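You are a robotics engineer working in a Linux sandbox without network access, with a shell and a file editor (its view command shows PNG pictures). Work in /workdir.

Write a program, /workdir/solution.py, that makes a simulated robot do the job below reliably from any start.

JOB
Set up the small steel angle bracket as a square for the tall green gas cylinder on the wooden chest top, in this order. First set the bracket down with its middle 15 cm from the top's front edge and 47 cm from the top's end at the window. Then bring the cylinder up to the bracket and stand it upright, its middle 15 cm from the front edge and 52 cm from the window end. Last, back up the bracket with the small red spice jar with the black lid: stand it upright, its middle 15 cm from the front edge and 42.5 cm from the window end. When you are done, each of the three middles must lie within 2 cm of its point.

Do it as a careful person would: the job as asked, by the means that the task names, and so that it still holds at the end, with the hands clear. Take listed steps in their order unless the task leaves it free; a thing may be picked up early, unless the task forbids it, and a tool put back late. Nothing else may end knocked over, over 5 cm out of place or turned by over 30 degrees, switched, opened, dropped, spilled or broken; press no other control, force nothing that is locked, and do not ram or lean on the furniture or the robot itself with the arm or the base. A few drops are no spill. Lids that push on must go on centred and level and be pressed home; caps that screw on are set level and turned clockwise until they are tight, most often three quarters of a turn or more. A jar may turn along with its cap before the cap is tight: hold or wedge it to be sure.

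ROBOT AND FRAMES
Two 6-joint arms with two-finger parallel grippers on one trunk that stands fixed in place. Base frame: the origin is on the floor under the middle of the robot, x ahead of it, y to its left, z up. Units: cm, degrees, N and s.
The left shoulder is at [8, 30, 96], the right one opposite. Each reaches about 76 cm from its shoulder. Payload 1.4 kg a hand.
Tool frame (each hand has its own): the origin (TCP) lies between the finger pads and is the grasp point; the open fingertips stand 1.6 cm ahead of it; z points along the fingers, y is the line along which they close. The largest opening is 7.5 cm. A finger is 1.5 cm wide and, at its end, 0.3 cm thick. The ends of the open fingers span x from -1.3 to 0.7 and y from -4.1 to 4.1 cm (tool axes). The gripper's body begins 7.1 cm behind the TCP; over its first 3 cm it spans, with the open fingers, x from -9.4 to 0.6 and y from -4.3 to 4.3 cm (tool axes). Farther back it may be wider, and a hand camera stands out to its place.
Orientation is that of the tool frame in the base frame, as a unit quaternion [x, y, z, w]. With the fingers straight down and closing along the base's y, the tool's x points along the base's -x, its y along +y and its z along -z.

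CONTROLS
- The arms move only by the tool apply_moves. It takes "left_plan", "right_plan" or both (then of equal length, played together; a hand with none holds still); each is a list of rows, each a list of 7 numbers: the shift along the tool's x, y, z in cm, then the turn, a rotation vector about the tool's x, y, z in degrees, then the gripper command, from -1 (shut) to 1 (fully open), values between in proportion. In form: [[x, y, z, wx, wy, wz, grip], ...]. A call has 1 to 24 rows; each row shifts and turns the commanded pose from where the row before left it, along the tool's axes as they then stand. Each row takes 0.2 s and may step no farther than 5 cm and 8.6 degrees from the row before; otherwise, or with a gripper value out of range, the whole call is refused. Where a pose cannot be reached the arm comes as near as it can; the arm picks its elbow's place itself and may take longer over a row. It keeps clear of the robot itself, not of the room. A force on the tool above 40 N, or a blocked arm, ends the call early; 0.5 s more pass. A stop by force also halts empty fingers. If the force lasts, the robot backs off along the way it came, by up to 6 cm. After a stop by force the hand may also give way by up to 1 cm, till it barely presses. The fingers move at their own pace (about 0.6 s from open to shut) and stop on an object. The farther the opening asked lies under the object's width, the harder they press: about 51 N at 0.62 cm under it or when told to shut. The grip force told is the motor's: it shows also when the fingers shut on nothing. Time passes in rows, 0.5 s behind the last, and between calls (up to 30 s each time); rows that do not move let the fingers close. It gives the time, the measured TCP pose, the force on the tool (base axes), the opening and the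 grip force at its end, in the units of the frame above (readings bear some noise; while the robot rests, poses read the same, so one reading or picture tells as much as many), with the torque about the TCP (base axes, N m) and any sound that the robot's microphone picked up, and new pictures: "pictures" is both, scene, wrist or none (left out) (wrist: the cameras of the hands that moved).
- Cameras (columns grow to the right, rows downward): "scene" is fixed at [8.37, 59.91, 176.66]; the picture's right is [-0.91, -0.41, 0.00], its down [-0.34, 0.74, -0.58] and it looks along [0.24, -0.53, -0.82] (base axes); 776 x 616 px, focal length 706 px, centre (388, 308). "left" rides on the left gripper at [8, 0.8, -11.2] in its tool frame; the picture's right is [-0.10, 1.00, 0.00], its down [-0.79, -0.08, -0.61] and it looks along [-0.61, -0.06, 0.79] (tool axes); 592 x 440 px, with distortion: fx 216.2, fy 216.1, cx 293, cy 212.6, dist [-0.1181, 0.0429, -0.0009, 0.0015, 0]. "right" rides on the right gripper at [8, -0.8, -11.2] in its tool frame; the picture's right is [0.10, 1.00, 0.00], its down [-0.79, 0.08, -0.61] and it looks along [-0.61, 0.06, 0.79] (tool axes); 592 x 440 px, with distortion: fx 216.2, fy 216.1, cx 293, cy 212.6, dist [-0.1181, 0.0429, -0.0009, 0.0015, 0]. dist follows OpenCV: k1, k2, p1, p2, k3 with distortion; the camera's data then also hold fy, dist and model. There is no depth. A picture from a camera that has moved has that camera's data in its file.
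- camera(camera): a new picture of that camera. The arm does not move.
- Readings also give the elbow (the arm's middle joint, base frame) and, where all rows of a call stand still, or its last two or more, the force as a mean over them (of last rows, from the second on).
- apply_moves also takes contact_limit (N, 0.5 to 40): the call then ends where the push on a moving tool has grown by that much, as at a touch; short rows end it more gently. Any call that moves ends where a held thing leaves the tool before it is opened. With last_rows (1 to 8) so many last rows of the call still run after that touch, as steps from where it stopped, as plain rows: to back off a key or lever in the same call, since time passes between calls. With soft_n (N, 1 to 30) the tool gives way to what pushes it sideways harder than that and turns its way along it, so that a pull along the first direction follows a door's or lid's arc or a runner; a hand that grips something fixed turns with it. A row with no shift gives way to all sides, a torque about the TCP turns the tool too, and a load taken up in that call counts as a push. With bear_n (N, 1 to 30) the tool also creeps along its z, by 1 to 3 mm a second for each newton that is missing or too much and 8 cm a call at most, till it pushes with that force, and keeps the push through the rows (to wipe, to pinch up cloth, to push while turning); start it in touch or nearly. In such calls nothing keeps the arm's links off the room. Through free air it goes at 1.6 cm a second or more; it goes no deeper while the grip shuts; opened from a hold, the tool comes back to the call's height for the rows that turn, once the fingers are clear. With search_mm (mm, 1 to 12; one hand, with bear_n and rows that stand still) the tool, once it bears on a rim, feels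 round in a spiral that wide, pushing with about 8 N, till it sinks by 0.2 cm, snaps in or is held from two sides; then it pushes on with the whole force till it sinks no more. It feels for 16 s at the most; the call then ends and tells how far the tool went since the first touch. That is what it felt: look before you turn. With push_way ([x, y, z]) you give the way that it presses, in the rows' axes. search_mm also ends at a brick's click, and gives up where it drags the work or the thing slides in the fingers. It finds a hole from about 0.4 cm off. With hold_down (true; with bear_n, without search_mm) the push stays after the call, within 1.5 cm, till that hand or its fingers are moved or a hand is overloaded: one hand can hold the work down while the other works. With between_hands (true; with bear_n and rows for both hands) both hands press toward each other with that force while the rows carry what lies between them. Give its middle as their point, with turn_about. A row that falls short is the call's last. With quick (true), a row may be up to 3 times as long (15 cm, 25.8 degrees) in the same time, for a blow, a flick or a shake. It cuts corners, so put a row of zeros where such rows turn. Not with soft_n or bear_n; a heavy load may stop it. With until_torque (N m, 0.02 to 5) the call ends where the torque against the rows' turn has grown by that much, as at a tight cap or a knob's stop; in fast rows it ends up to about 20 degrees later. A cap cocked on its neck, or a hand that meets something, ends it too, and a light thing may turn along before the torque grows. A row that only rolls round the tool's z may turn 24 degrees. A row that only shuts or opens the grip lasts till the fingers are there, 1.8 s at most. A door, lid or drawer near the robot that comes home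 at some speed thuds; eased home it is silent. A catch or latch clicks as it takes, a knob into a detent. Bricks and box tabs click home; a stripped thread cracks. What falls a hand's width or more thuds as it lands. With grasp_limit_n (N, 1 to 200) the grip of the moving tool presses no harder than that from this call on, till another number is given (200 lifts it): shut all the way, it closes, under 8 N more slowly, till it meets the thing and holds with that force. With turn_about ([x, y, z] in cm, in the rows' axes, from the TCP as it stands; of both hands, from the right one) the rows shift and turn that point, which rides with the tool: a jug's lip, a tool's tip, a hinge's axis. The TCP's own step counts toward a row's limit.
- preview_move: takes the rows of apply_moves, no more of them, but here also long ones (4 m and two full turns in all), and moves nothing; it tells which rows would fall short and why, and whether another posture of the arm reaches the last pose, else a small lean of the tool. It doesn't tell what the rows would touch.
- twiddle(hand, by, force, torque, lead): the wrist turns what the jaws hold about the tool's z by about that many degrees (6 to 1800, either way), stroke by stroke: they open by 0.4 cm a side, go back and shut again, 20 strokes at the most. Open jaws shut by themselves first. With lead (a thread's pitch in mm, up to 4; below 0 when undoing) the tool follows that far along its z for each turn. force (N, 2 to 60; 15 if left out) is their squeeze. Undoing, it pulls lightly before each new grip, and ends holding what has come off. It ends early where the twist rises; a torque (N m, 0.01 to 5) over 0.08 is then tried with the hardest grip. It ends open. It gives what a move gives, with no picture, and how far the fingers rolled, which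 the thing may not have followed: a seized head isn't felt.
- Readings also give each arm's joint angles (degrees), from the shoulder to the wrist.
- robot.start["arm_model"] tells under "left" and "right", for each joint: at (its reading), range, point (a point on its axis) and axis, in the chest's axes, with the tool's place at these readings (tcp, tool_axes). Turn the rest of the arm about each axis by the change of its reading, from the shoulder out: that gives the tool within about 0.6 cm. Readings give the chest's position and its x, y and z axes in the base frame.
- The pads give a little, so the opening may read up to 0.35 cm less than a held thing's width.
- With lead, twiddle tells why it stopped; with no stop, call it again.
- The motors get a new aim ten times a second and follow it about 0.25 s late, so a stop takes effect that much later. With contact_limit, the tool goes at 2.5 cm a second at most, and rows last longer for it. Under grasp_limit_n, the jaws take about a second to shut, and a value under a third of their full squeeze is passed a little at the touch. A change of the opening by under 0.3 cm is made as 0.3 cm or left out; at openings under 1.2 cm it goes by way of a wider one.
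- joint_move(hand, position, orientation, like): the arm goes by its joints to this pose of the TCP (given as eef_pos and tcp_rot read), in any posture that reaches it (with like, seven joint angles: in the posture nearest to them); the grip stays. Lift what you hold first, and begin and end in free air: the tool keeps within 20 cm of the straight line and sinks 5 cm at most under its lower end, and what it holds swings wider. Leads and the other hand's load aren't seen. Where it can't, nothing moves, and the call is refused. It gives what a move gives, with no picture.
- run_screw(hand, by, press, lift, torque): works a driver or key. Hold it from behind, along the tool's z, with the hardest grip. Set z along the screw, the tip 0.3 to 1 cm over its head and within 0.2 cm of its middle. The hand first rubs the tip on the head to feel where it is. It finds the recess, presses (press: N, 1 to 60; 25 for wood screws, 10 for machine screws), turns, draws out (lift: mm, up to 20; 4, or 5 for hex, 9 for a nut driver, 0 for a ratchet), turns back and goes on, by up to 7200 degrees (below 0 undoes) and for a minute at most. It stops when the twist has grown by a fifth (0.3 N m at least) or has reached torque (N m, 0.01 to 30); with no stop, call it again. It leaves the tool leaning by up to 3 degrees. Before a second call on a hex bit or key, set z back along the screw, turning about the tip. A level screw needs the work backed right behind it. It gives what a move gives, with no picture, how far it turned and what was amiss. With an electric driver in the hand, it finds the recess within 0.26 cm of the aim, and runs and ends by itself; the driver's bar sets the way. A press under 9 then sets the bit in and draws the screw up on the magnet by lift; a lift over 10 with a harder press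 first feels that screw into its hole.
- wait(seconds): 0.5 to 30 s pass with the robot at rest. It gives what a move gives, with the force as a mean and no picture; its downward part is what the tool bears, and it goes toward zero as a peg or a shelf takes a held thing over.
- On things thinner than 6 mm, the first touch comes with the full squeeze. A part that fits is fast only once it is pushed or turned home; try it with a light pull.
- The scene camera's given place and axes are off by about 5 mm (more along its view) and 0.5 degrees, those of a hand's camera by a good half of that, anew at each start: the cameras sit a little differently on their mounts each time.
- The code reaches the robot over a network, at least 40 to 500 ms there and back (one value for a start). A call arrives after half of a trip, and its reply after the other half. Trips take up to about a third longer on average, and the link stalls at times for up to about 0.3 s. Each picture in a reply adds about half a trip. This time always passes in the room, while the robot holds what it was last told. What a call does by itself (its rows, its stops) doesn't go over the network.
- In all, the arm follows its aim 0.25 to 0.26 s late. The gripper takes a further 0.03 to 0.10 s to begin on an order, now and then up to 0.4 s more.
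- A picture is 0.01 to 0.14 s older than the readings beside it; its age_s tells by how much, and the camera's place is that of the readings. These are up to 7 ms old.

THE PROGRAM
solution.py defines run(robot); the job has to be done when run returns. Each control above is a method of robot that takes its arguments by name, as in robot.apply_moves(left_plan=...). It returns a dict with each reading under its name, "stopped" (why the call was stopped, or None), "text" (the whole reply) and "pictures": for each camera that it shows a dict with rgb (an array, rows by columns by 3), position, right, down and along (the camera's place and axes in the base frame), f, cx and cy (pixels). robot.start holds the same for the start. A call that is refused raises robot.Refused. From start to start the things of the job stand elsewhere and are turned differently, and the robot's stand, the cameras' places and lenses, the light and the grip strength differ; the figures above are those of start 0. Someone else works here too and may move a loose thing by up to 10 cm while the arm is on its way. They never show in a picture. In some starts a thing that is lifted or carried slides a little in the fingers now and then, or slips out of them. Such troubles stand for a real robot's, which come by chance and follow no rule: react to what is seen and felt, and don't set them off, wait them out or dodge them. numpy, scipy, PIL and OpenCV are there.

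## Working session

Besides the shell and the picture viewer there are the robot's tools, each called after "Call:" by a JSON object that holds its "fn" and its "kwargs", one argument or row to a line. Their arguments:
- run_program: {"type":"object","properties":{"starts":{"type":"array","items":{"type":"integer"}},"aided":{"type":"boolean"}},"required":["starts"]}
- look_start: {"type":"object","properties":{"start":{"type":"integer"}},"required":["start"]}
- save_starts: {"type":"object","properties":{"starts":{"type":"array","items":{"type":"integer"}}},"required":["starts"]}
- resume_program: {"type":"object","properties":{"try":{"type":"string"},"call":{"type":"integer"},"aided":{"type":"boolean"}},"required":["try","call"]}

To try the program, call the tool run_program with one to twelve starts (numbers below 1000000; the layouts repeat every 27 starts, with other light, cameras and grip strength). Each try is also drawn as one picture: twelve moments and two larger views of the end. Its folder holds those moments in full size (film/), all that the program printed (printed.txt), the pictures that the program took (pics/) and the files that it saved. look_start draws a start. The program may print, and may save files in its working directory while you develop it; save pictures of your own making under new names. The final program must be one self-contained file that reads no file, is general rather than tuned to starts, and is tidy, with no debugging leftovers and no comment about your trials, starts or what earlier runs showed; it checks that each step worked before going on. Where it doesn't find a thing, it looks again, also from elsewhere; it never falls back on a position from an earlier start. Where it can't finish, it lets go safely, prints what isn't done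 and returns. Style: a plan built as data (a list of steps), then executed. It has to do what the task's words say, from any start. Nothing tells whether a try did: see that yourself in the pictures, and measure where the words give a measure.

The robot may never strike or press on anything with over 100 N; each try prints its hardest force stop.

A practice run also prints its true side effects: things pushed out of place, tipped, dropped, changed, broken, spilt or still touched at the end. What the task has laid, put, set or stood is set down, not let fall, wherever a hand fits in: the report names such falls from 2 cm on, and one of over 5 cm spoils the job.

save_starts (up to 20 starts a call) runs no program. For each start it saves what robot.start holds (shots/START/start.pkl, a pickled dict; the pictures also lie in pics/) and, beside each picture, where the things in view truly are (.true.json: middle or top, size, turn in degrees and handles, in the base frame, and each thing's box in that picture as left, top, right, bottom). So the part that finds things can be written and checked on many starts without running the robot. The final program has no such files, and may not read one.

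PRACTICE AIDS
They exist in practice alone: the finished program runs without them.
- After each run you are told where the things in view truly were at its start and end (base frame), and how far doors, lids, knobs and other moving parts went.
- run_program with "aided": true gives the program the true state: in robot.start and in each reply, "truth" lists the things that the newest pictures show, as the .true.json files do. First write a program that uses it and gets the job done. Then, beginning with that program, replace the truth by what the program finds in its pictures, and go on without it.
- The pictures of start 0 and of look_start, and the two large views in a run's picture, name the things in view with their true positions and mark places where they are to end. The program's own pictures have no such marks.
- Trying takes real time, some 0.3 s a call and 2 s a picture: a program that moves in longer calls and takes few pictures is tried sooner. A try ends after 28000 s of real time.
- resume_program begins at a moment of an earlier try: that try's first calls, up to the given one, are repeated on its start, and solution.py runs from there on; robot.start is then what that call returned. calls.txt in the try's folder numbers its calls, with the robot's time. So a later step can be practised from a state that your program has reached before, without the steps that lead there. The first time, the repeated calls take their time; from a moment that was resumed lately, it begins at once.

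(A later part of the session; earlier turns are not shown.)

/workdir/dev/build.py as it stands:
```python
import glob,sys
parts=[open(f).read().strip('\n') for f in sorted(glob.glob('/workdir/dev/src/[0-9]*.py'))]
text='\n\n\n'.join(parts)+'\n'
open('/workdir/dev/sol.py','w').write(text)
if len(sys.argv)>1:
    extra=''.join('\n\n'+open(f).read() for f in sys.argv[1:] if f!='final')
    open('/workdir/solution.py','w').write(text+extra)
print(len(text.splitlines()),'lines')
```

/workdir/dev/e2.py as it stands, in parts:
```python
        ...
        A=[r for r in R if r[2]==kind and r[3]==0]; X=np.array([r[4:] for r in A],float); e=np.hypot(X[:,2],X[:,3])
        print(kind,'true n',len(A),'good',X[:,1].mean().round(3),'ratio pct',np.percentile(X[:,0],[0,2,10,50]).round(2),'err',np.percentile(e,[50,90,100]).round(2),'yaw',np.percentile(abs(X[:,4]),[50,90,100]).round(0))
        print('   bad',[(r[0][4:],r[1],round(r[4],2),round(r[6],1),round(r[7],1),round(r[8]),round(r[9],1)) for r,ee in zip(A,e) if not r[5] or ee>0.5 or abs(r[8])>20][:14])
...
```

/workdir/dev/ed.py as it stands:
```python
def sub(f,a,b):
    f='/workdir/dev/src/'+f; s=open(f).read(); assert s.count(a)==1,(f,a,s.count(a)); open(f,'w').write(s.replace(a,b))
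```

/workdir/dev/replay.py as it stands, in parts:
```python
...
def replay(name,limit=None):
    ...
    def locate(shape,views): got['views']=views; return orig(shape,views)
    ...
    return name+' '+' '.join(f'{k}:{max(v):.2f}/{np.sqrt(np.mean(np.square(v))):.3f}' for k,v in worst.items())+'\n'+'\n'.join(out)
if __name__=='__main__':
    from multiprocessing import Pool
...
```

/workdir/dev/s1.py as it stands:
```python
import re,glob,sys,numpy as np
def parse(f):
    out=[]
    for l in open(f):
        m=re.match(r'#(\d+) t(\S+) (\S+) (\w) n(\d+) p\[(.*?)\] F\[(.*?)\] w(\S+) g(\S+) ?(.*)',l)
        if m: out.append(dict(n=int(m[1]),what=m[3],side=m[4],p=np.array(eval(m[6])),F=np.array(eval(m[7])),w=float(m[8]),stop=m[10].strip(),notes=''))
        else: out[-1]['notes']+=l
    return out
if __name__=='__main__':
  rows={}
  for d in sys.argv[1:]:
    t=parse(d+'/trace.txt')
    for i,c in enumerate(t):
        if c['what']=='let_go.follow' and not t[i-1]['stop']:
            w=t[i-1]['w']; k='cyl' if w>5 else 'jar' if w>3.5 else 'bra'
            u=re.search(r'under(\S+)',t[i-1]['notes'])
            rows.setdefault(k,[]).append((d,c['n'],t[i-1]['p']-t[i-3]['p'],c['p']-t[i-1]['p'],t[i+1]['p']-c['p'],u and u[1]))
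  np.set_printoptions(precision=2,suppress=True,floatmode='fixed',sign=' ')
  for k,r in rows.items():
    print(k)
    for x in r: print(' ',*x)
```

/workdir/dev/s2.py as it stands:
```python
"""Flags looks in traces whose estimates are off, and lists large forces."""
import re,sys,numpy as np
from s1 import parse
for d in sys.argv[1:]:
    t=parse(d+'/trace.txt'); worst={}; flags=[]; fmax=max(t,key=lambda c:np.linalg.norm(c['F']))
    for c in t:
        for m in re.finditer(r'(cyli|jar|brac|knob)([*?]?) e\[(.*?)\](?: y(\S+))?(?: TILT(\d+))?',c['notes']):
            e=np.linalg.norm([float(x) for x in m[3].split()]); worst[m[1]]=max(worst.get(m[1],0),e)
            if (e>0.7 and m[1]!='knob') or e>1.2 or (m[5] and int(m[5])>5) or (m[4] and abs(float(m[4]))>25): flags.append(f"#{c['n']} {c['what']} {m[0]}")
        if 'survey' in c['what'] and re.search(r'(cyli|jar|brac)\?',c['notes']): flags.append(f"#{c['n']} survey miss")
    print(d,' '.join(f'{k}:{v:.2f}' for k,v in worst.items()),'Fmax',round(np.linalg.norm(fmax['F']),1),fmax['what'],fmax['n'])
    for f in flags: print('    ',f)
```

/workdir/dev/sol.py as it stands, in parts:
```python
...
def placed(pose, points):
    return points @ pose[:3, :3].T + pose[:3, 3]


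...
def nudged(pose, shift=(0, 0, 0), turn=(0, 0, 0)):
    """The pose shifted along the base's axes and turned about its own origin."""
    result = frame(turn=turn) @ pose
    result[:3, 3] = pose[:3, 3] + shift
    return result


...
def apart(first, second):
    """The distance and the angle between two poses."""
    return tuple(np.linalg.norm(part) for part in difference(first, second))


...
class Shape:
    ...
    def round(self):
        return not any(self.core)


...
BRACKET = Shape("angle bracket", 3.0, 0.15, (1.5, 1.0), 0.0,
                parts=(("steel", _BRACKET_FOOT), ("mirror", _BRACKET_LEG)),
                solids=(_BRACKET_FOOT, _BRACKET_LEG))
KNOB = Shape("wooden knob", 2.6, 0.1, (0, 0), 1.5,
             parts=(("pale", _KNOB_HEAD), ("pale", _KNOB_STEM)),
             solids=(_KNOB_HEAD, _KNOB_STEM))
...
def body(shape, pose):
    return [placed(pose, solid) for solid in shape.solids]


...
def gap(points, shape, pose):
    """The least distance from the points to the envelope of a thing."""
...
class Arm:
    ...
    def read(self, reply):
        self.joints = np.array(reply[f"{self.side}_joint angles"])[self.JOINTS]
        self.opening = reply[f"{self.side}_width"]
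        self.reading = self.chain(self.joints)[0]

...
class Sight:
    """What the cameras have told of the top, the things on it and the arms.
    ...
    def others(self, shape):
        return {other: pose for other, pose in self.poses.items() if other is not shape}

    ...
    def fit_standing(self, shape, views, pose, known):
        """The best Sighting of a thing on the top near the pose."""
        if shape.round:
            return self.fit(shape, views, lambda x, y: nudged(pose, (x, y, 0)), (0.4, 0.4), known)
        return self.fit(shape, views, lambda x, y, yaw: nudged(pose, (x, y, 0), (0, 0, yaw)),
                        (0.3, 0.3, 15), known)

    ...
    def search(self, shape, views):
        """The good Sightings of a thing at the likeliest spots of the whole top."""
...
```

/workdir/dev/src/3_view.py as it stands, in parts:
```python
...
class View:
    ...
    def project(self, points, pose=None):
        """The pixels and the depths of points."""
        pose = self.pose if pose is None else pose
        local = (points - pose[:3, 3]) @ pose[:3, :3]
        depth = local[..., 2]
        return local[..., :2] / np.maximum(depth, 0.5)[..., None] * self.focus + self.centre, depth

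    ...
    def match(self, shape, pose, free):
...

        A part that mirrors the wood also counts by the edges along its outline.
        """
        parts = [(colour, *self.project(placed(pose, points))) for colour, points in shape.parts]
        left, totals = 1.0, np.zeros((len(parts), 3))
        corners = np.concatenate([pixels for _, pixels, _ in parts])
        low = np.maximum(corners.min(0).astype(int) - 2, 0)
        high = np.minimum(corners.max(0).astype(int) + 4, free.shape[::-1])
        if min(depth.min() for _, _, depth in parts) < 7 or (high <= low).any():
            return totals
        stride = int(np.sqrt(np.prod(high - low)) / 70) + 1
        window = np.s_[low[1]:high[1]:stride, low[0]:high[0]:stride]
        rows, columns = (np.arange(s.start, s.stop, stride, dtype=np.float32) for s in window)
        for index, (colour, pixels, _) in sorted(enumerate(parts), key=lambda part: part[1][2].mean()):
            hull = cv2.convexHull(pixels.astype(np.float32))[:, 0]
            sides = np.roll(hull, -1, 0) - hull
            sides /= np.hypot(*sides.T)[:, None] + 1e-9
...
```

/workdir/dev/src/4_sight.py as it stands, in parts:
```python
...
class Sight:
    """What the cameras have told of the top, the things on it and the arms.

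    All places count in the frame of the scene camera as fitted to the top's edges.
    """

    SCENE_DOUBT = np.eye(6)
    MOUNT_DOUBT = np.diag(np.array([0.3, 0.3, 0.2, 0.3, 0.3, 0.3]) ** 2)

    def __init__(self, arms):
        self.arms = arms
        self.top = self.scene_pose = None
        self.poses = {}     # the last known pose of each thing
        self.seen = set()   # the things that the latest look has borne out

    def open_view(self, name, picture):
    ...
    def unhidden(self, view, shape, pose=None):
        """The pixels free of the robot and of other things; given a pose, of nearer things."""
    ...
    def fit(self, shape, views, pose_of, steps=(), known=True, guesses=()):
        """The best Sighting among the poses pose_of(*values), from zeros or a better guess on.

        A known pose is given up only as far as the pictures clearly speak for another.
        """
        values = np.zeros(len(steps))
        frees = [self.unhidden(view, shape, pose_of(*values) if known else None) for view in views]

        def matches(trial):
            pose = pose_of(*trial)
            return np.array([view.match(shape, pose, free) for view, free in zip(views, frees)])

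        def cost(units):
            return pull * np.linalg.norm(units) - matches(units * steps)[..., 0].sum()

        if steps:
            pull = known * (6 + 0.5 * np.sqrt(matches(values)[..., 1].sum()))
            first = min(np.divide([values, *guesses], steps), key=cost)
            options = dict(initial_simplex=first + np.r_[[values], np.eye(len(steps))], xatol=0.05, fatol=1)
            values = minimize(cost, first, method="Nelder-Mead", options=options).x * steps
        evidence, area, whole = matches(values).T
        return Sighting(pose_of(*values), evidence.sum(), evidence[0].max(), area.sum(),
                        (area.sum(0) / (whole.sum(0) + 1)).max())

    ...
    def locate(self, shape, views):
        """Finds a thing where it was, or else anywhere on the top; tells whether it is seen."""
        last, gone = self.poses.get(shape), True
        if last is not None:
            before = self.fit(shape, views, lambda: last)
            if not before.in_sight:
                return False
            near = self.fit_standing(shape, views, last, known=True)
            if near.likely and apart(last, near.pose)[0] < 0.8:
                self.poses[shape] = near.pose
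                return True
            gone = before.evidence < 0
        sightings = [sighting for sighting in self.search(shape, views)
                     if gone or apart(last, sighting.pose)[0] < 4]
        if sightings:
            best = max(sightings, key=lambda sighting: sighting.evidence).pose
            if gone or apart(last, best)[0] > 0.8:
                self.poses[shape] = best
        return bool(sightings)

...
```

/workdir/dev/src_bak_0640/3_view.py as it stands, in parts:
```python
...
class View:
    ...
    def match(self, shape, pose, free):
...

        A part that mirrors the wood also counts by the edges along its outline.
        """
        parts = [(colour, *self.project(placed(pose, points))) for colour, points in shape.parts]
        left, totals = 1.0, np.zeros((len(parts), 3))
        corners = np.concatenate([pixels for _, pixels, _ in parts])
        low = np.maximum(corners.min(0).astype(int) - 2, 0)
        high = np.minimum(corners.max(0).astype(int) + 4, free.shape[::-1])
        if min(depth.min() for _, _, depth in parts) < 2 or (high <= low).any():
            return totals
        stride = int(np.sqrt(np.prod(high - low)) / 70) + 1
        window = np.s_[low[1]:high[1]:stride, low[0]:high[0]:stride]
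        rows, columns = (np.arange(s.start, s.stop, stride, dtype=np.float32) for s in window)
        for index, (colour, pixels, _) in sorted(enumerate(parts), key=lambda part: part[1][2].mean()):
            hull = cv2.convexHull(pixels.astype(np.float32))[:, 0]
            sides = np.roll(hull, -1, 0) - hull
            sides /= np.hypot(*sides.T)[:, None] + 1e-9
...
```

View /tmp/m.png

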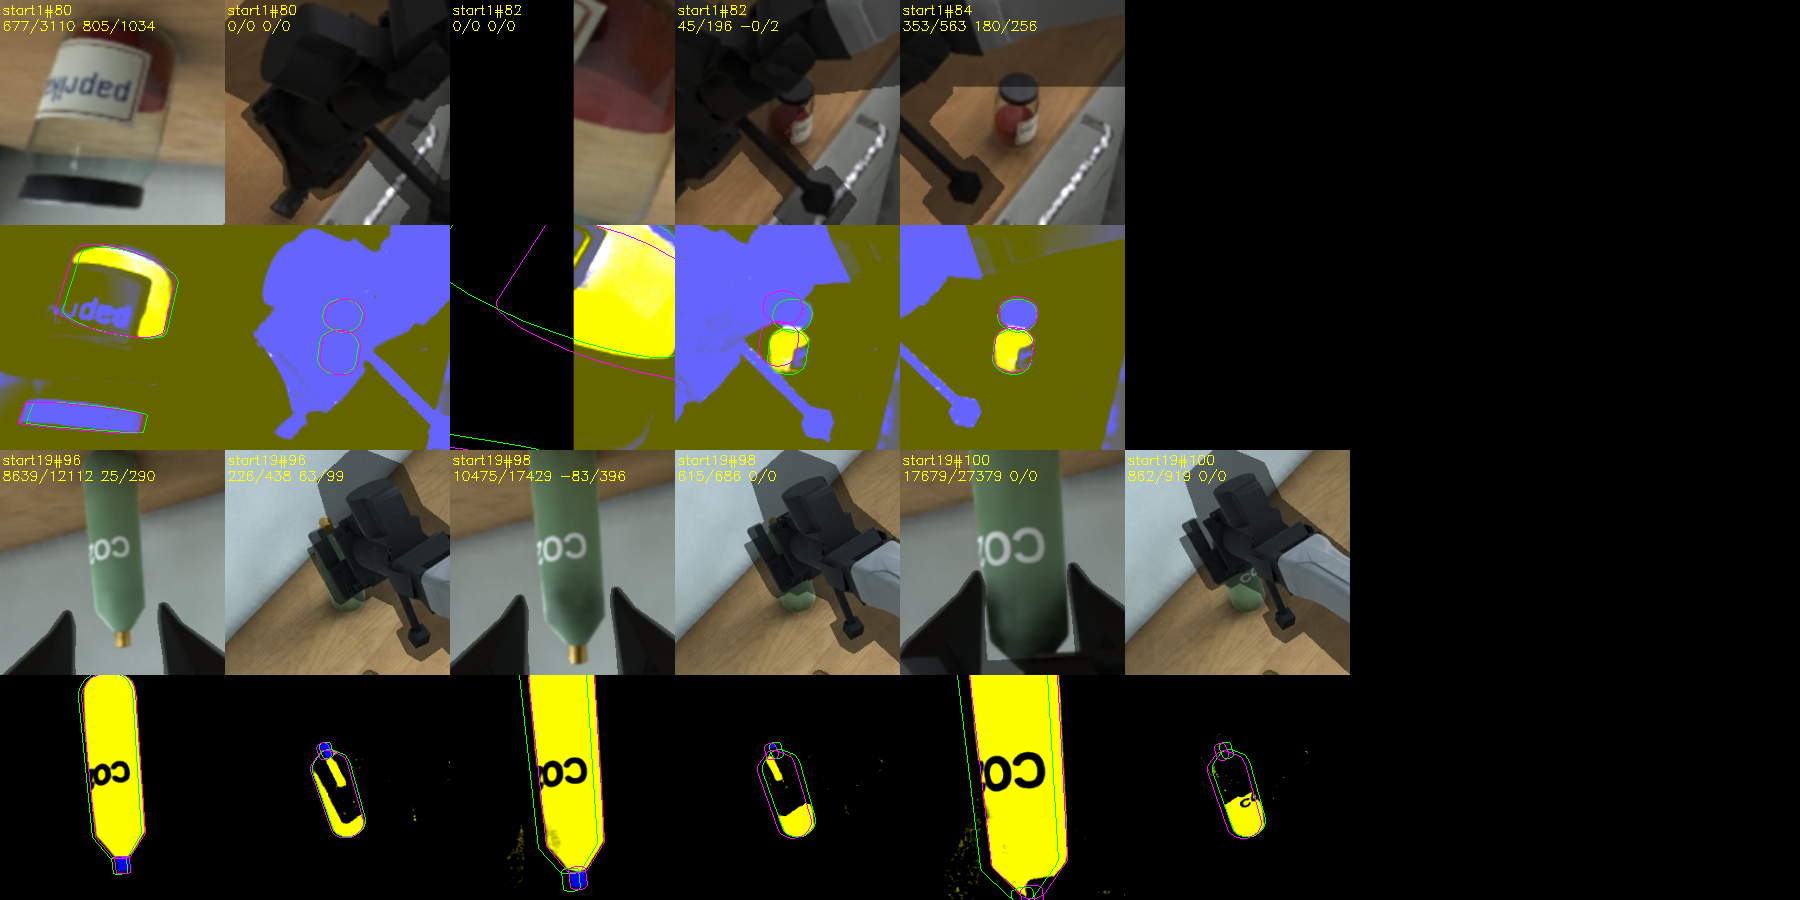

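```bash
cd /workdir/dev; python - <<'E'
from ed import sub
sub('4_sight.py','''        values = np.zeros(len(steps))
        frees = [self.unhidden(view, shape, pose_of(*values) if known else None) for view in views]
''','''        values = np.zeros(len(steps))
        start = pose_of(*values)
        corners = placed(start, np.concatenate([points for _, points in shape.parts]))
        views = [view for view in views if view.project(corners)[1].min() > self.NEAREST]
        frees = [self.unhidden(view, shape, start if known else None) for view in views]
''')
sub('4_sight.py','''    SCENE_DOUBT = np.eye(6)
''','''    NEAREST = 7.0   # a camera nearer to a thing than this tells nothing of its place
    SCENE_DOUBT = np.eye(6)
''')
sub('3_view.py','''for _, _, depth in parts) < 7 or''','''for _, _, depth in parts) < 2 or''')
E
python build.py; export OMP_NUM_THREADS=1 OPENBLAS_NUM_THREADS=1; time timeout 570 python replay.py $(cd ../runs; ls -d 020_* 016_*) 2>&1 | cut -c1-200 | grep -v '?'
```

```text
1271 lines
016_start120 gas cylinder:0.22/0.123 spice jar:0.27/0.174 angle bracket:0.28/0.161
020_start0 gas cylinder:0.32/0.095 spice jar:0.32/0.182 angle bracket:0.48/0.172
020_start1 gas cylinder:0.44/0.156 spice jar:0.33/0.251 angle bracket:0.53/0.251
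#111 cyli*[ 0.01 -0.27  0.06] lean 0.3/0 jar [ 0.03 -0.26  0.05] brac [ 0.08 -0.52  0.00] y   0
020_start10 gas cylinder:0.25/0.080 spice jar:0.24/0.118 angle bracket:0.53/0.305
# 26 cyli [-0.03  0.01  0.00] jar [-0.17  0.08  0.05] brac*[ 0.46 -0.22  0.09] y   0 lean 0.1/0
#148 cyli [-0.05 -0.04  0.00] jar [-0.08 -0.06  0.05] brac [ 0.42  0.33  0.00] y   1
#151 cyli [-0.05 -0.04  0.00] jar*[-0.07 -0.00 -0.02] lean 1.3/0 brac [ 0.41  0.33  0.00] y   1
020_start11 gas cylinder:0.52/0.274 spice jar:0.39/0.272 angle bracket:0.48/0.261
#115 cyli*[-0.28  0.43 -0.09] lean 1.0/1 jar [-0.13  0.20  0.05] brac [ 0.03  0.30  0.00] y   6
020_start12 gas cylinder:0.28/0.084 spice jar:0.30/0.163 angle bracket:0.24/0.127
020_start16 gas cylinder:0.28/0.117 spice jar:0.33/0.192 angle bracket:0.58/0.194
# 22 cyli [-0.05  0.02  0.00] jar [-0.28  0.10  0.05] brac*[ 0.43  0.10  0.26] y  -0 lean 0.8/3
# 24 cyli [-0.05  0.02  0.00] jar [-0.28  0.09  0.05] brac*[ 0.45  0.09  0.35] y   0 lean 0.7/3
#132 cyli [-0.10 -0.02  0.00] jar*[-0.10 -0.07 -0.06] lean 0.2/0 brac [ 0.22 -0.24  0.00] y -17
020_start18 gas cylinder:0.35/0.142 spice jar:0.22/0.123 angle bracket:0.49/0.165
020_start19 gas cylinder:0.76/0.312 spice jar:0.33/0.166 angle bracket:0.55/0.271
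# 20 cyli [ 0.01  0.02  0.00] jar [-0.09 -0.06  0.05] brac*[ 0.30 -0.41 -0.08] y   0 lean 0.2/0
# 58 cyli*[ 0.32  0.51 -0.00] lean 1.5/1 jar [ 0.02 -0.08  0.05] brac [ 0.23 -0.10  0.00] y   6
# 66 cyli*[ 0.29  0.50 -0.09] lean 0.4/0 jar [ 0.02 -0.08  0.05] brac [ 0.08 -0.17  0.00] y   1
# 86 cyli [ 0.04  0.03  0.00] jar [-0.28  0.09  0.05] brac*[ 0.54  0.00 -0.03] y  -1 lean 0.5/1
# 88 cyli [ 0.04  0.03  0.00] jar [-0.24  0.22  0.05] brac*[ 0.53 -0.07 -0.05] y  -1 lean 0.4/0
# 98 cyli [ 0.53  0.54  0.00] jar [-0.01 -0.05  0.05] brac [-0.11 -0.14  0.00] y   6
#100 cyli [ 0.46  0.60  0.00] jar [-0.00 -0.07  0.05] brac [-0.11 -0.17  0.00] y   6
#103 cyli*[ 0.34  0.49 -0.05] lean 1.1/1 jar [-0.00 -0.07  0.05] brac [-0.11 -0.17  0.00] y   6
#105 cyli*[ 0.37  0.50 -0.04] lean 0.7/1 jar [ 0.01 -0.06  0.05] brac [ 0.21  0.20  0.00] y  21
#107 cyli*[ 0.27  0.59  0.09] lean 0.4/0 jar [ 0.01 -0.06  0.05] brac [ 0.13  0.39  0.00] y   2
#109 cyli*[ 0.35  0.61  0.15] lean 0.1/1 jar [ 0.02 -0.06  0.05] brac [ 0.26  0.39  0.00] y  -1
#111 cyli*[ 0.44  0.47  0.02] lean 0.2/1 jar [ 0.02 -0.06  0.05] brac [ 0.40  0.37  0.00] y   1
020_start21 gas cylinder:0.46/0.170 spice jar:0.40/0.208 angle bracket:0.59/0.331
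#125 cyli*[ 0.00  0.45  0.07] lean 0.3/1 jar [ 0.02  0.38  0.05] brac [-0.02  0.58  0.00] y   1
#127 cyli*[-0.06  0.36 -0.02] lean 0.3/0 jar [-0.14  0.37  0.05] brac [ 0.05  0.58  0.00] y   8
#132 cyli [-0.12  0.04  0.00] jar [-0.06  0.06  0.05] brac [ 0.20  0.42  0.00] y  18
#135 cyli [-0.08 -0.01  0.00] jar [-0.09  0.07  0.05] brac [ 0.21  0.39  0.00] y  18
#139 cyli [-0.10 -0.01  0.00] jar [-0.14  0.12  0.05] brac [-0.15  0.57  0.00] y   5
#153 cyli [-0.09 -0.01  0.00] jar [-0.09  0.09  0.05] brac [ 0.19  0.22  0.00] y  16
020_start25 gas cylinder:0.37/0.125 spice jar:0.33/0.191 angle bracket:0.19/0.079
020_start6 gas cylinder:0.42/0.188 spice jar:0.24/0.143 angle bracket:0.46/0.236
020_start7 gas cylinder:0.29/0.191 spice jar:0.31/0.166 angle bracket:0.46/0.196
real	1m32.748s
user	2m47.318s
sys	0m3.130s
```

```bash
cd /workdir/dev; cat > e10.py <<'E'
from replay import *
import glob
def one(name):
    out=[]
    try:
      for i,sight,views,truth,shapes in replay(name):
        if KNOB not in shapes: continue
        for sh in shapes[:3]:
            if sh not in truth: continue
            ss=sight.search(sh,views); T=truth[sh][0]
            right=[s for s in ss if apart(s.pose,T)[0]<1.0]; wrong=[s for s in ss if apart(s.pose,T)[0]>=2.5]
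            t=sight.fit_standing(sh,views,T,False)
            b=max(right,key=lambda s:s.evidence) if right else None
            out.append((name,i,sh.name,truth[sh][1],b is not None,round(t.evidence/(t.area+1),2),round(t.evidence),round(t.telling),round(t.share,2),[(round(s.evidence),round(s.evidence/s.area,2),round(s.telling),round(apart(s.pose,T)[0],1)) for s in wrong][:2]))
    except Exception as e: print(name,repr(e))
    return out
if __name__=='__main__':
    from multiprocessing import Pool
    cv2.setNumThreads(1)
    with Pool(2) as p: R=sum(p.map(one,sys.argv[1:],1),[])
    pickle.dump(R,open('/tmp/e10.pkl','wb'))
    for nm in ('gas cylinder','spice jar','angle bracket'):
        r=[x for x in R if x[2]==nm and x[3]<20]
        print(nm,len(r),'found',sum(x[4] for x in r),'ratio pct',np.percentile([x[5] for x in r],[0,2,10,50]),'telling',np.percentile([x[7] for x in r],[0,2,10,50]))
        for x in r:
            if not x[4] or x[9] or x[5]<0.25: print('  ',x)
    print('lying',[x for x in R if x[3]>=20][:4])
E
export OMP_NUM_THREADS=1 OPENBLAS_NUM_THREADS=1; time timeout 575 python e10.py 012_start114 $(cd ../runs; ls -d 017_* 014_start1[01]* 014_start12[12])
```

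```text
gas cylinder 105 found 105 ratio pct [0.73  0.76  0.824 0.88 ] telling [ 834.   1050.28 1994.   2601.  ]
   ('014_start108', 6, 'gas cylinder', 0, True, np.float64(0.84), 5252, 2492, np.float64(1.0), [(705, np.float64(0.69), 769, np.float64(48.3))])
   ('014_start108', 29, 'gas cylinder', 0, True, np.float64(0.84), 5411, 2620, np.float64(1.0), [(750, np.float64(0.67), 844, np.float64(48.5)), (750, np.float64(0.67), 840, np.float64(48.5))])
   ('014_start113', 6, 'gas cylinder', 0, True, np.float64(0.89), 3995, 2450, np.float64(1.0), [(320, np.float64(0.92), 320, np.float64(49.0))])
   ('014_start113', 31, 'gas cylinder', 0, True, np.float64(0.88), 4638, 2449, np.float64(1.0), [(605, np.float64(0.87), 607, np.float64(48.7))])
   ('014_start118', 6, 'gas cylinder', 0, True, np.float64(0.91), 4976, 2491, np.float64(1.0), [(792, np.float64(0.94), 771, np.float64(48.0))])
   ('014_start118', 29, 'gas cylinder', 0, True, np.float64(0.91), 5200, 2501, np.float64(1.0), [(870, np.float64(0.92), 848, np.float64(48.1)), (869, np.float64(0.92), 847, np.float64(48.1))])
   ('014_start121', 6, 'gas cylinder', 0, True, np.float64(0.92), 5672, 2432, np.float64(1.0), [(566, np.float64(0.73), 598, np.float64(44.2))])
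   ('014_start121', 27, 'gas cylinder', 0, True, np.float64(0.92), 6173, 2445, np.float64(1.0), [(830, np.float64(0.91), 823, np.float64(44.8))])
   ('017_start123', 6, 'gas cylinder', 0, True, np.float64(0.89), 7305, 3432, np.float64(1.0), [(831, np.float64(0.77), 831, np.float64(39.6))])
   ('017_start123', 27, 'gas cylinder', 0, True, np.float64(0.9), 7178, 3423, np.float64(1.0), [(768, np.float64(0.81), 758, np.float64(39.6))])
   ('017_start124', 6, 'gas cylinder', 0, True, np.float64(0.87), 7053, 3092, np.float64(1.0), [(818, np.float64(0.76), 908, np.float64(39.9))])
   ('017_start124', 14, 'gas cylinder', 0, True, np.float64(0.89), 7509, 3140, np.float64(1.0), [(857, np.float64(0.66), 1015, np.float64(40.0))])
   ('017_start124', 35, 'gas cylinder', 0, True, np.float64(0.89), 7472, 3095, np.float64(1.0), [(869, np.float64(0.69), 1000, np.float64(40.0))])
   ('017_start124', 49, 'gas cylinder', 0, True, np.float64(0.9), 7800, 2783, np.float64(1.0), [(659, np.float64(0.46), 996, np.float64(40.2))])
   ('017_start124', 63, 'gas cylinder', 0, True, np.float64(0.9), 7846, 2741, np.float64(1.0), [(547, np.float64(0.37), 948, np.float64(40.2))])
   ('017_start125', 14, 'gas cylinder', 0, True, np.float64(0.83), 5208, 2378, np.float64(1.0), [(547, np.float64(0.76), 557, np.float64(47.9))])
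   ('017_start125', 54, 'gas cylinder', 0, True, np.float64(0.83), 5202, 2374, np.float64(1.0), [(534, np.float64(0.74), 538, np.float64(47.9))])
   ('017_start128', 6, 'gas cylinder', 0, True, np.float64(0.85), 5387, 2021, np.float64(1.0), [(674, np.float64(0.62), 795, np.float64(41.5)), (674, np.float64(0.62), 795, np.float64(41.5))])
   ('017_start128', 29, 'gas cylinder', 0, True, np.float64(0.84), 5331, 1992, np.float64(1.0), [(669, np.float64(0.61), 782, np.float64(41.4)), (669, np.float64(0.61), 782, np.float64(41.4))])
   ('017_start129', 6, 'gas cylinder', 0, True, np.float64(0.86), 6330, 3629, np.float64(1.0), [(951, np.float64(0.93), 928, np.float64(41.0)), (951, np.float64(0.93), 929, np.float64(41.0))])
   ('017_start129', 27, 'gas cylinder', 0, True, np.float64(0.86), 6341, 3610, np.float64(1.0), [(956, np.float64(0.91), 940, np.float64(40.9))])
   ('017_start130', 6, 'gas cylinder', 0, True, np.float64(0.84), 7608, 3018, np.float64(1.0), [(401, np.float64(0.29), 784, np.float64(45.1))])
   ('017_start130', 14, 'gas cylinder', 0, True, np.float64(0.84), 7465, 3024, np.float64(1.0), [(281, np.float64(0.2), 738, np.float64(45.2))])
   ('017_start131', 6, 'gas cylinder', 0, True, np.float64(0.88), 5987, 2846, np.float64(1.0), [(863, np.float64(0.68), 980, np.float64(42.6))])
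   ('017_start131', 27, 'gas cylinder', 0, True, np.float64(0.88), 6022, 2845, np.float64(1.0), [(857, np.float64(0.66), 999, np.float64(42.7))])
   ('017_start132', 27, 'gas cylinder', 0, True, np.float64(0.88), 6164, 3254, np.float64(1.0), [(649, np.float64(0.9), 657, np.float64(38.4))])
   ('017_start133', 6, 'gas cylinder', 0, True, np.float64(0.87), 3332, 2010, np.float64(1.0), [(803, np.float64(0.87), 802, np.float64(41.9))])
   ('017_start133', 27, 'gas cylinder', 0, True, np.float64(0.88), 3641, 2275, np.float64(1.0), [(856, np.float64(0.9), 848, np.float64(42.2))])
   ('017_start134', 6, 'gas cylinder', 0, True, np.float64(0.91), 7198, 3508, np.float64(1.0), [(634, np.float64(0.85), 654, np.float64(38.8))])
   ('017_start134', 27, 'gas cylinder', 0, True, np.float64(0.91), 7684, 3500, np.float64(1.0), [(860, np.float64(0.91), 869, np.float64(38.7))])
spice jar 116 found 116 ratio pct [0.36  0.383 0.475 0.705] telling [ 33.  114.2 172.5 302. ]
angle bracket 116 found 87 ratio pct [0.18  0.266 0.39  0.53 ] telling [ -2.    0.    3.  116.5]
   ('014_start108', 71, 'angle bracket', 0, False, np.float64(0.53), 187, 35, np.float64(0.57), [])
   ('014_start110', 50, 'angle bracket', 0, False, np.float64(0.46), 267, 3, np.float64(0.89), [])
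   ('014_start110', 71, 'angle bracket', 0, False, np.float64(0.26), 111, 4, np.float64(0.57), [])
   ('014_start111', 55, 'angle bracket', 0, False, np.float64(0.35), 105, 18, np.float64(0.99), [])
   ('014_start111', 80, 'angle bracket', 0, False, np.float64(0.25), 19, 14, np.float64(0.15), [])
   ('014_start113', 52, 'angle bracket', 0, False, np.float64(0.54), 160, 0, np.float64(0.85), [])
   ('014_start113', 73, 'angle bracket', 0, False, np.float64(0.29), 53, 0, np.float64(0.41), [])
   ('014_start116', 48, 'angle bracket', 0, False, np.float64(0.47), 219, -2, np.float64(0.88), [])
   ('014_start116', 73, 'angle bracket', 0, False, np.float64(0.33), 81, -1, np.float64(0.46), [])
   ('014_start118', 73, 'angle bracket', 0, False, np.float64(0.45), 131, 42, np.float64(0.55), [])
   ('014_start119', 71, 'angle bracket', 0, False, np.float64(0.35), 188, 55, np.float64(0.68), [])
   ('014_start121', 50, 'angle bracket', 0, False, np.float64(0.56), 191, 0, np.float64(0.92), [])
   ('014_start121', 71, 'angle bracket', 0, False, np.float64(0.34), 33, 0, np.float64(0.42), [])
   ('017_start123', 48, 'angle bracket', 0, False, np.float64(0.51), 155, 58, np.float64(0.86), [])
   ('017_start123', 69, 'angle bracket', 0, False, np.float64(0.66), 54, 54, np.float64(0.14), [])
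   ('017_start124', 109, 'angle bracket', 0, False, np.float64(0.56), 216, 61, np.float64(0.55), [])
   ('017_start125', 92, 'angle bracket', 0, False, np.float64(0.58), 92, 61, np.float64(0.49), [])
   ('017_start125', 113, 'angle bracket', 0, False, np.float64(0.48), 69, 29, np.float64(0.48), [])
   ('017_start126', 95, 'angle bracket', 0, False, np.float64(0.38), 89, 18, np.float64(0.38), [])
   ('017_start128', 50, 'angle bracket', 0, False, np.float64(0.37), 151, 0, np.float64(0.99), [])
   ('017_start128', 71, 'angle bracket', 0, False, np.float64(0.31), 84, 0, np.float64(0.63), [])
   ('017_start129', 75, 'angle bracket', 0, False, np.float64(0.28), 148, 42, np.float64(0.66), [])
   ('017_start130', 75, 'angle bracket', 0, False, np.float64(0.58), 145, 74, np.float64(0.49), [])
   ('017_start131', 73, 'angle bracket', 0, False, np.float64(0.52), 219, 75, np.float64(0.48), [])
   ('017_start132', 71, 'angle bracket', 0, False, np.float64(0.49), 103, 55, np.float64(0.34), [])
   ('017_start133', 50, 'angle bracket', 0, False, np.float64(0.57), 178, 0, np.float64(0.83), [])
   ('017_start133', 75, 'angle bracket', 0, False, np.float64(0.43), 26, 0, np.float64(0.28), [])
   ('017_start134', 50, 'angle bracket', 0, False, np.float64(0.52), 303, 3, np.float64(0.9), [])
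   ('017_start134', 71, 'angle bracket', 0, False, np.float64(0.18), 56, 0, np.float64(0.44), [])
lying [('012_start114', 38, 'gas cylinder', 90, False, np.float64(0.15), 741, 855, np.float64(1.0), []), ('012_start114', 55, 'gas cylinder', 90, False, np.float64(-0.0), -14, 839, np.float64(1.0), []), ('012_start114', 69, 'gas cylinder', 90, False, np.float64(-0.0), -13, 848, np.float64(1.0), []), ('012_start114', 80, 'gas cylinder', 90, False, np.float64(-0.01), -46, 834, np.float64(1.0), [])]
real	2m55.100s
user	5m27.451s
sys	0m5.215s
```

```bash
cd /workdir/dev; cat > e11.py <<'E'
"""Feeds wrong last poses into locate() at logged looks."""
from replay import *
import collections
def one(name):
    out=[]; rng=np.random.default_rng(abs(hash(name[-3:]))%1 + int(name.split('start')[1]))
    for i,sight,views,truth,shapes in replay(name):
        survey=KNOB in shapes
        if any(a.held for a in sight.arms.values()) or (not survey and rng.random()>0.25): continue
        for sh in shapes[:3]:
            if sh not in truth or (sh is not BRACKET and rng.random()>0.4): continue
            T=truth[sh][0]; keep=sight.poses[sh]
            tight=any(gap(np.concatenate(body(sh,T)),*o)<2 for o in sight.others(sh).items())
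            for kind,(lo,hi) in (('nudge',(1.0,2.0)),('far',(4,10))):
                for _ in range(50):
                    a=rng.uniform(0,6.28); r=rng.uniform(lo,hi); p=nudged(T,(r*np.cos(a),r*np.sin(a),0),(0,0,rng.uniform(-10,10)))
                    if p[0,3]>sight.top.corner[0]+3 and all(gap(np.concatenate(body(sh,p)),*o)>-0.3 for o in sight.others(sh).items()): break
                sight.poses[sh]=p; ok=Sight.locate(sight,sh,views); e=apart(sight.poses[sh],T)[0]
                res='unseen' if not ok else 'right' if e<0.8 else 'WRONG'
                out.append((sh.name,'survey' if survey else 'work','tight' if tight else 'free',kind,res,name,i,round(r,1),round(e,1)))
                sight.poses[sh]=keep
    return out
if __name__=='__main__':
    from multiprocessing import Pool
    cv2.setNumThreads(1)
    with Pool(2) as p: R=sum(p.map(one,sys.argv[1:],1),[])
    C=collections.defaultdict(collections.Counter)
    for x in R: C[x[:4]][x[4]]+=1
    for k in sorted(C): print(k,dict(C[k]))
    for x in R:
        if x[4]=='WRONG' or (x[4]=='unseen' and x[1]=='survey' and x[2]=='free'): print(*x)
E
export OMP_NUM_THREADS=1 OPENBLAS_NUM_THREADS=1; time timeout 575 python e11.py $(cd ../runs; ls -d 017_* 014_start1[01]* 014_start12[12])
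```

```text
('angle bracket', 'survey', 'free', 'far') {'right': 55}
('angle bracket', 'survey', 'free', 'nudge') {'right': 55}
('angle bracket', 'survey', 'tight', 'far') {'right': 19, 'unseen': 28, 'WRONG': 1}
('angle bracket', 'survey', 'tight', 'nudge') {'right': 18, 'unseen': 22, 'WRONG': 8}
('angle bracket', 'work', 'free', 'far') {'right': 34, 'unseen': 5}
('angle bracket', 'work', 'free', 'nudge') {'right': 34, 'unseen': 5}
('angle bracket', 'work', 'tight', 'far') {'right': 14, 'WRONG': 1, 'unseen': 4}
('angle bracket', 'work', 'tight', 'nudge') {'right': 15, 'WRONG': 1, 'unseen': 3}
('gas cylinder', 'survey', 'free', 'far') {'right': 20}
('gas cylinder', 'survey', 'free', 'nudge') {'right': 20}
('gas cylinder', 'survey', 'tight', 'far') {'right': 24, 'unseen': 1}
('gas cylinder', 'survey', 'tight', 'nudge') {'right': 25}
('gas cylinder', 'work', 'free', 'far') {'right': 12, 'unseen': 6}
('gas cylinder', 'work', 'free', 'nudge') {'right': 18}
('gas cylinder', 'work', 'tight', 'far') {'right': 4, 'unseen': 1}
('gas cylinder', 'work', 'tight', 'nudge') {'right': 5}
('spice jar', 'survey', 'free', 'far') {'right': 33}
('spice jar', 'survey', 'free', 'nudge') {'right': 33}
('spice jar', 'survey', 'tight', 'far') {'right': 9}
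('spice jar', 'survey', 'tight', 'nudge') {'right': 9}
('spice jar', 'work', 'free', 'far') {'right': 15}
('spice jar', 'work', 'free', 'nudge') {'right': 15}
angle bracket work tight nudge WRONG 014_start111 62 1.8 1.1
angle bracket work tight far WRONG 014_start111 62 8.8 0.8
angle bracket survey tight nudge WRONG 014_start113 73 1.4 0.9
angle bracket survey tight nudge WRONG 014_start114 71 1.3 1.3
angle bracket survey tight nudge WRONG 014_start117 87 1.8 1.2
angle bracket survey tight nudge WRONG 014_start121 71 1.5 1.5
angle bracket survey tight nudge WRONG 017_start124 109 1.7 1.3
angle bracket survey tight far WRONG 017_start124 109 9.2 1.3
angle bracket survey tight nudge WRONG 017_start132 71 1.3 1.1
angle bracket survey tight nudge WRONG 017_start133 75 1.0 0.9
angle bracket survey tight nudge WRONG 017_start134 71 1.1 0.8
real	3m59.188s
user	7m30.556s
sys	0m3.972s
```

```bash
cd /workdir/dev; cp src/4_sight.py /tmp/4_sight_before.py; python - <<'E'
from ed import sub
sub('4_sight.py','''        last, gone = self.poses.get(shape), True
''','''        last, gone, sightings = self.poses.get(shape), True, []
''')
sub('4_sight.py','''            gone = before.evidence < 0
        sightings = [sighting for sighting in self.search(shape, views)
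                     if gone or apart(last, sighting.pose)[0] < 4]
''','''            gone, sightings = before.evidence < 0, [near] if near.good else []
        sightings += [sighting for sighting in self.search(shape, views)
                      if gone or apart(last, sighting.pose)[0] < 4]
''')
E
python build.py; export OMP_NUM_THREADS=1 OPENBLAS_NUM_THREADS=1; time timeout 575 python e11.py $(cd ../runs; ls -d 017_* 014_start1[01]* 014_start12[12]) | grep -i bracket
```

```text
1271 lines
('angle bracket', 'survey', 'free', 'far') {'right': 55}
('angle bracket', 'survey', 'free', 'nudge') {'right': 55}
('angle bracket', 'survey', 'tight', 'far') {'right': 20, 'unseen': 27, 'WRONG': 1}
('angle bracket', 'survey', 'tight', 'nudge') {'right': 35, 'unseen': 4, 'WRONG': 9}
('angle bracket', 'work', 'free', 'far') {'right': 34, 'unseen': 5}
('angle bracket', 'work', 'free', 'nudge') {'right': 37, 'unseen': 2}
('angle bracket', 'work', 'tight', 'far') {'right': 14, 'WRONG': 1, 'unseen': 4}
('angle bracket', 'work', 'tight', 'nudge') {'right': 18, 'WRONG': 1}
angle bracket work tight nudge WRONG 014_start111 62 1.8 1.1
angle bracket work tight far WRONG 014_start111 62 8.8 0.8
angle bracket survey tight nudge WRONG 014_start113 73 1.4 0.9
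angle bracket survey tight nudge WRONG 014_start114 71 1.3 1.3
angle bracket survey tight nudge WRONG 014_start117 87 1.8 1.2
angle bracket survey tight nudge WRONG 014_start118 73 1.8 0.8
angle bracket survey tight nudge WRONG 014_start121 71 1.5 1.5
angle bracket survey tight far WRONG 017_start124 109 9.2 1.3
angle bracket survey tight nudge WRONG 017_start125 113 1.6 1.9
angle bracket survey tight nudge WRONG 017_start132 71 1.3 1.1
angle bracket survey tight nudge WRONG 017_start133 75 1.0 0.9
angle bracket survey tight nudge WRONG 017_start134 71 1.1 0.8
real	4m6.557s
user	7m45.440s
sys	0m4.399s
```

```bash
cd /workdir/runs; PYTHONPATH=/workdir/dev python /workdir/dev/s2.py 014_* 017_* | cut -c1-120; grep -c "knob?" 014_*/trace.txt 017_*/trace.txt 020_*/trace.txt | grep -v ":0"
```

```text
014_start108 cyli:0.26 jar:0.32 brac:0.36 knob:0.35 Fmax 10.3 move.follow 42
014_start110 cyli:0.15 jar:0.43 brac:0.34 knob:0.28 Fmax 9.8 move.follow 17
014_start111 cyli:0.39 jar:0.47 brac:0.36 knob:0.49 Fmax 11.5 move.follow 45
     #80 survey miss
014_start113 cyli:0.40 jar:0.36 brac:0.35 knob:0.37 Fmax 13.2 move.follow 44
014_start114 cyli:0.22 jar:0.30 brac:0.42 knob:0.21 Fmax 11.7 move.follow 40
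014_start116 cyli:0.21 jar:0.44 brac:0.17 knob:0.24 Fmax 11.4 move.follow 36
014_start117 cyli:0.25 jar:0.37 brac:0.31 knob:0.22 Fmax 13.0 move.follow 58
014_start118 cyli:0.25 jar:0.41 brac:0.54 knob:0.73 Fmax 11.6 move.follow 42
014_start119 cyli:0.46 jar:0.33 brac:0.27 knob:0.15 Fmax 13.0 move.follow 42
014_start120 cyli:0.05 jar:0.23 brac:0.21 knob:0.30 Fmax 12.3 move.follow 86
014_start121 cyli:0.34 jar:0.86 brac:0.24 knob:0.54 Fmax 14.6 move.follow 38
     #43 check_hold.look jar e[-0.31 0.75 0.05]
     #45 check_hold.look jar e[-0.38 0.77 0.05]
014_start122 cyli:0.31 jar:0.43 brac:0.49 knob:0.26 Fmax 10.2 let_go.follow 27
017_start123 cyli:0.35 jar:0.35 brac:0.43 knob:0.47 Fmax 13.2 let_go.follow 23
     #69 survey miss
017_start124 cyli:0.18 jar:0.37 brac:0.47 knob:0.38 Fmax 12.0 move.follow 80
017_start125 cyli:0.32 jar:1.89 brac:0.56 knob:0.72 Fmax 13.2 move.follow 8
     #104 check_hold.look jar* e[0.07 -0.01 1.88] TILT1
     #106 check_hold.look jar* e[0.08 0.06 1.89] TILT1
     #108 check_hold.look jar* e[0.04 0.02 1.89] TILT1
017_start126 cyli:0.28 jar:0.47 brac:0.44 knob:0.42 Fmax 12.4 move.follow 62
017_start127 cyli:0.30 jar:0.16 brac:0.45 knob:0.12 Fmax 14.3 move.follow 42
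017_start128 cyli:0.22 jar:0.27 brac:0.58 knob:0.53 Fmax 11.7 move.follow 42
017_start129 cyli:0.50 jar:0.41 brac:0.26 knob:0.32 Fmax 12.8 move.follow 38
017_start130 cyli:0.24 jar:0.32 brac:0.38 knob:0.31 Fmax 12.5 move.follow 44
017_start131 cyli:0.29 jar:0.32 brac:0.39 knob:0.27 Fmax 14.4 move.follow 40
017_start132 cyli:0.18 jar:0.38 brac:0.54 knob:0.17 Fmax 20.6 move.follow 42
017_start133 cyli:0.18 jar:0.28 brac:0.26 knob:0.42 Fmax 14.7 move.follow 38
017_start134 cyli:0.32 jar:0.34 brac:0.42 knob:0.23 Fmax 11.0 move.follow 36
017_start129/trace.txt:1
017_start131/trace.txt:2
020_start7/trace.txt:5
```

View /workdir/runs/017_start129/film.png

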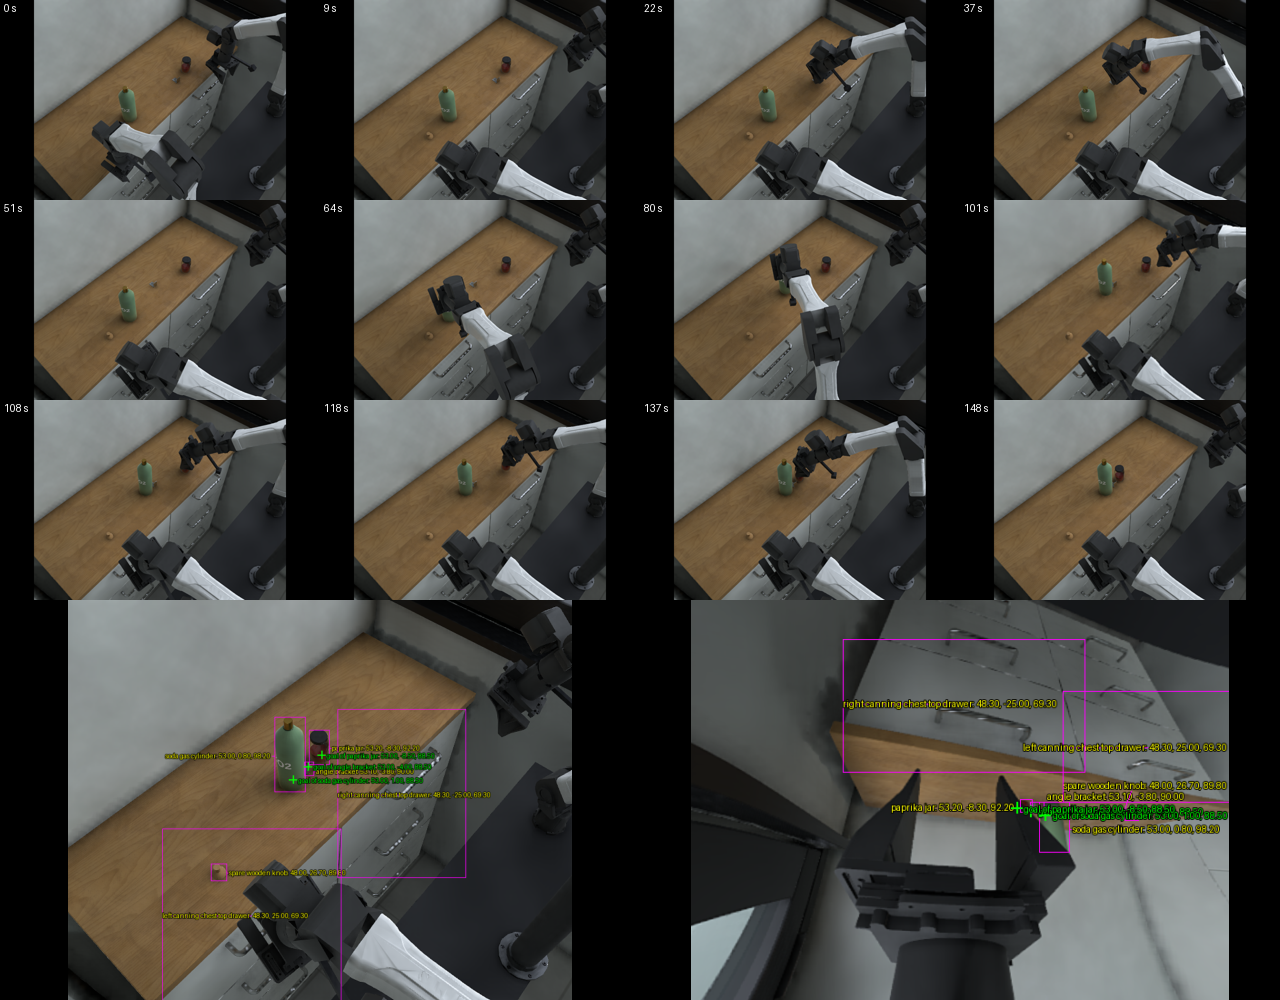

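```bash
cd /workdir/dev; python build.py; python - <<'E'
import ast,re,collections
src=open('sol.py').read(); tree=ast.parse(src)
names=[]
for n in ast.walk(tree):
    if isinstance(n,(ast.FunctionDef,ast.ClassDef)): names.append(n.name)
    elif isinstance(n,ast.Assign):
        for t in n.targets:
            for x in ast.walk(t):
                if isinstance(x,ast.Name): names.append(x.id)
                if isinstance(x,ast.Attribute): names.append(x.attr)
words=collections.Counter(re.findall(r'\w+',src))
print('once:',sorted({n for n in names if words[n]<2}))
print([ (i+1,len(l)) for i,l in enumerate(src.splitlines()) if len(l)>110])
print([ (i+1,l.strip()) for i,l in enumerate(src.splitlines()) if 'lean' in l])
E
grep -n "#" sol.py | cut -c1-150; python -m pyflakes sol.py; python -m pycodestyle --max-line-length=115 sol.py | head
```

```text
1271 lines
once: ['run']
[(445, 121), (768, 112), (804, 113), (949, 114)]
[(84, '"""Fingers that close horizontally and lean by tilt from straight down toward heading."""'), (188, 'def lean(pose):'), (818, 'tilts: tuple      # leans of the fingers, the best first')]
25:# ---------------------------------------------------------------- geometry
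118:# ---------------------------------------------------------------- shapes
126:    core: tuple     # half sides of a rectangle; grown by the radius, it is the footprint
128:    parts: tuple    # (colour, corner points) of the convex parts that show, the most telling first
129:    solids: tuple   # corner points of the convex solids that it fills
157:# A finger's sections from its tip backward: x range, thickness, z.
207:# ---------------------------------------------------------------- arm model
219:    STIFFNESS = np.array([140, 140, 140, 17.5, 17.5, 17.5])   # N cm for a degree
220:    FRICTION = np.array([0.2, 0.5, 0.55, 0.35, 0.25, 0.3])    # degrees of command that it swallows
233:        self.grip = 1.0                # the gripper's command
234:        self.held = self.hold = None   # the thing in the fingers and its pose in the tool frame
245:        self.command = self.joints               # the joint angles last commanded
246:        self.load, self.bias = 0.0, np.zeros(6)  # the weight and the other lag that they make up for
364:# ---------------------------------------------------------------- pictures
393:        # Hues count from the wood's own hue, which cancels the camera's colour cast.
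594:    evidence: float   # pixels that speak for it, less those against it
595:    telling: float    # the same for its most telling part, in the best view
596:    area: float       # its pixels that nothing hides
597:    share: float      # how much of it is in sight in the best view
618:    NEAREST = 7.0   # a camera nearer to a thing than this tells nothing of its place
625:        self.poses = {}     # the last known pose of each thing
626:        self.seen = set()   # the things that the latest look has borne out
704:                break   # a part of it could be taken for one of the smaller things
811:# ---------------------------------------------------------------- planning
816:    spot: tuple       # the point of the thing that comes between the pads
817:    pad: tuple        # where that point lies in the tool frame
818:    tilts: tuple      # leans of the fingers, the best first
819:    grips: tuple      # (heading from the thing's x or None for any, width, opening), the best first
865:        self.tried = []   # the tool poses of the grasps chosen so far
983:# ---------------------------------------------------------------- the work
1003:# The stages of an approach: the distance to keep, and how near to it is near enough to grip.
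1005:FREE_PACE, NEAR_PACE, HELD_PACE = 2.5, 1.0, 0.5   # cm a row
1021:        self.engaged = None     # the Grasp whose fingers are at a thing
1022:        self.blind_spots = []   # the poses at which a thing went out of sight as a hand came near
1025:    # ------------------------------------------------------------ single moves
1077:    # ------------------------------------------------------------ looking
1117:    # ------------------------------------------------------------ handling
1211:    # ------------------------------------------------------------ the plan
python3.13: No module named pyflakes
python3.13: No module named pycodestyle
```

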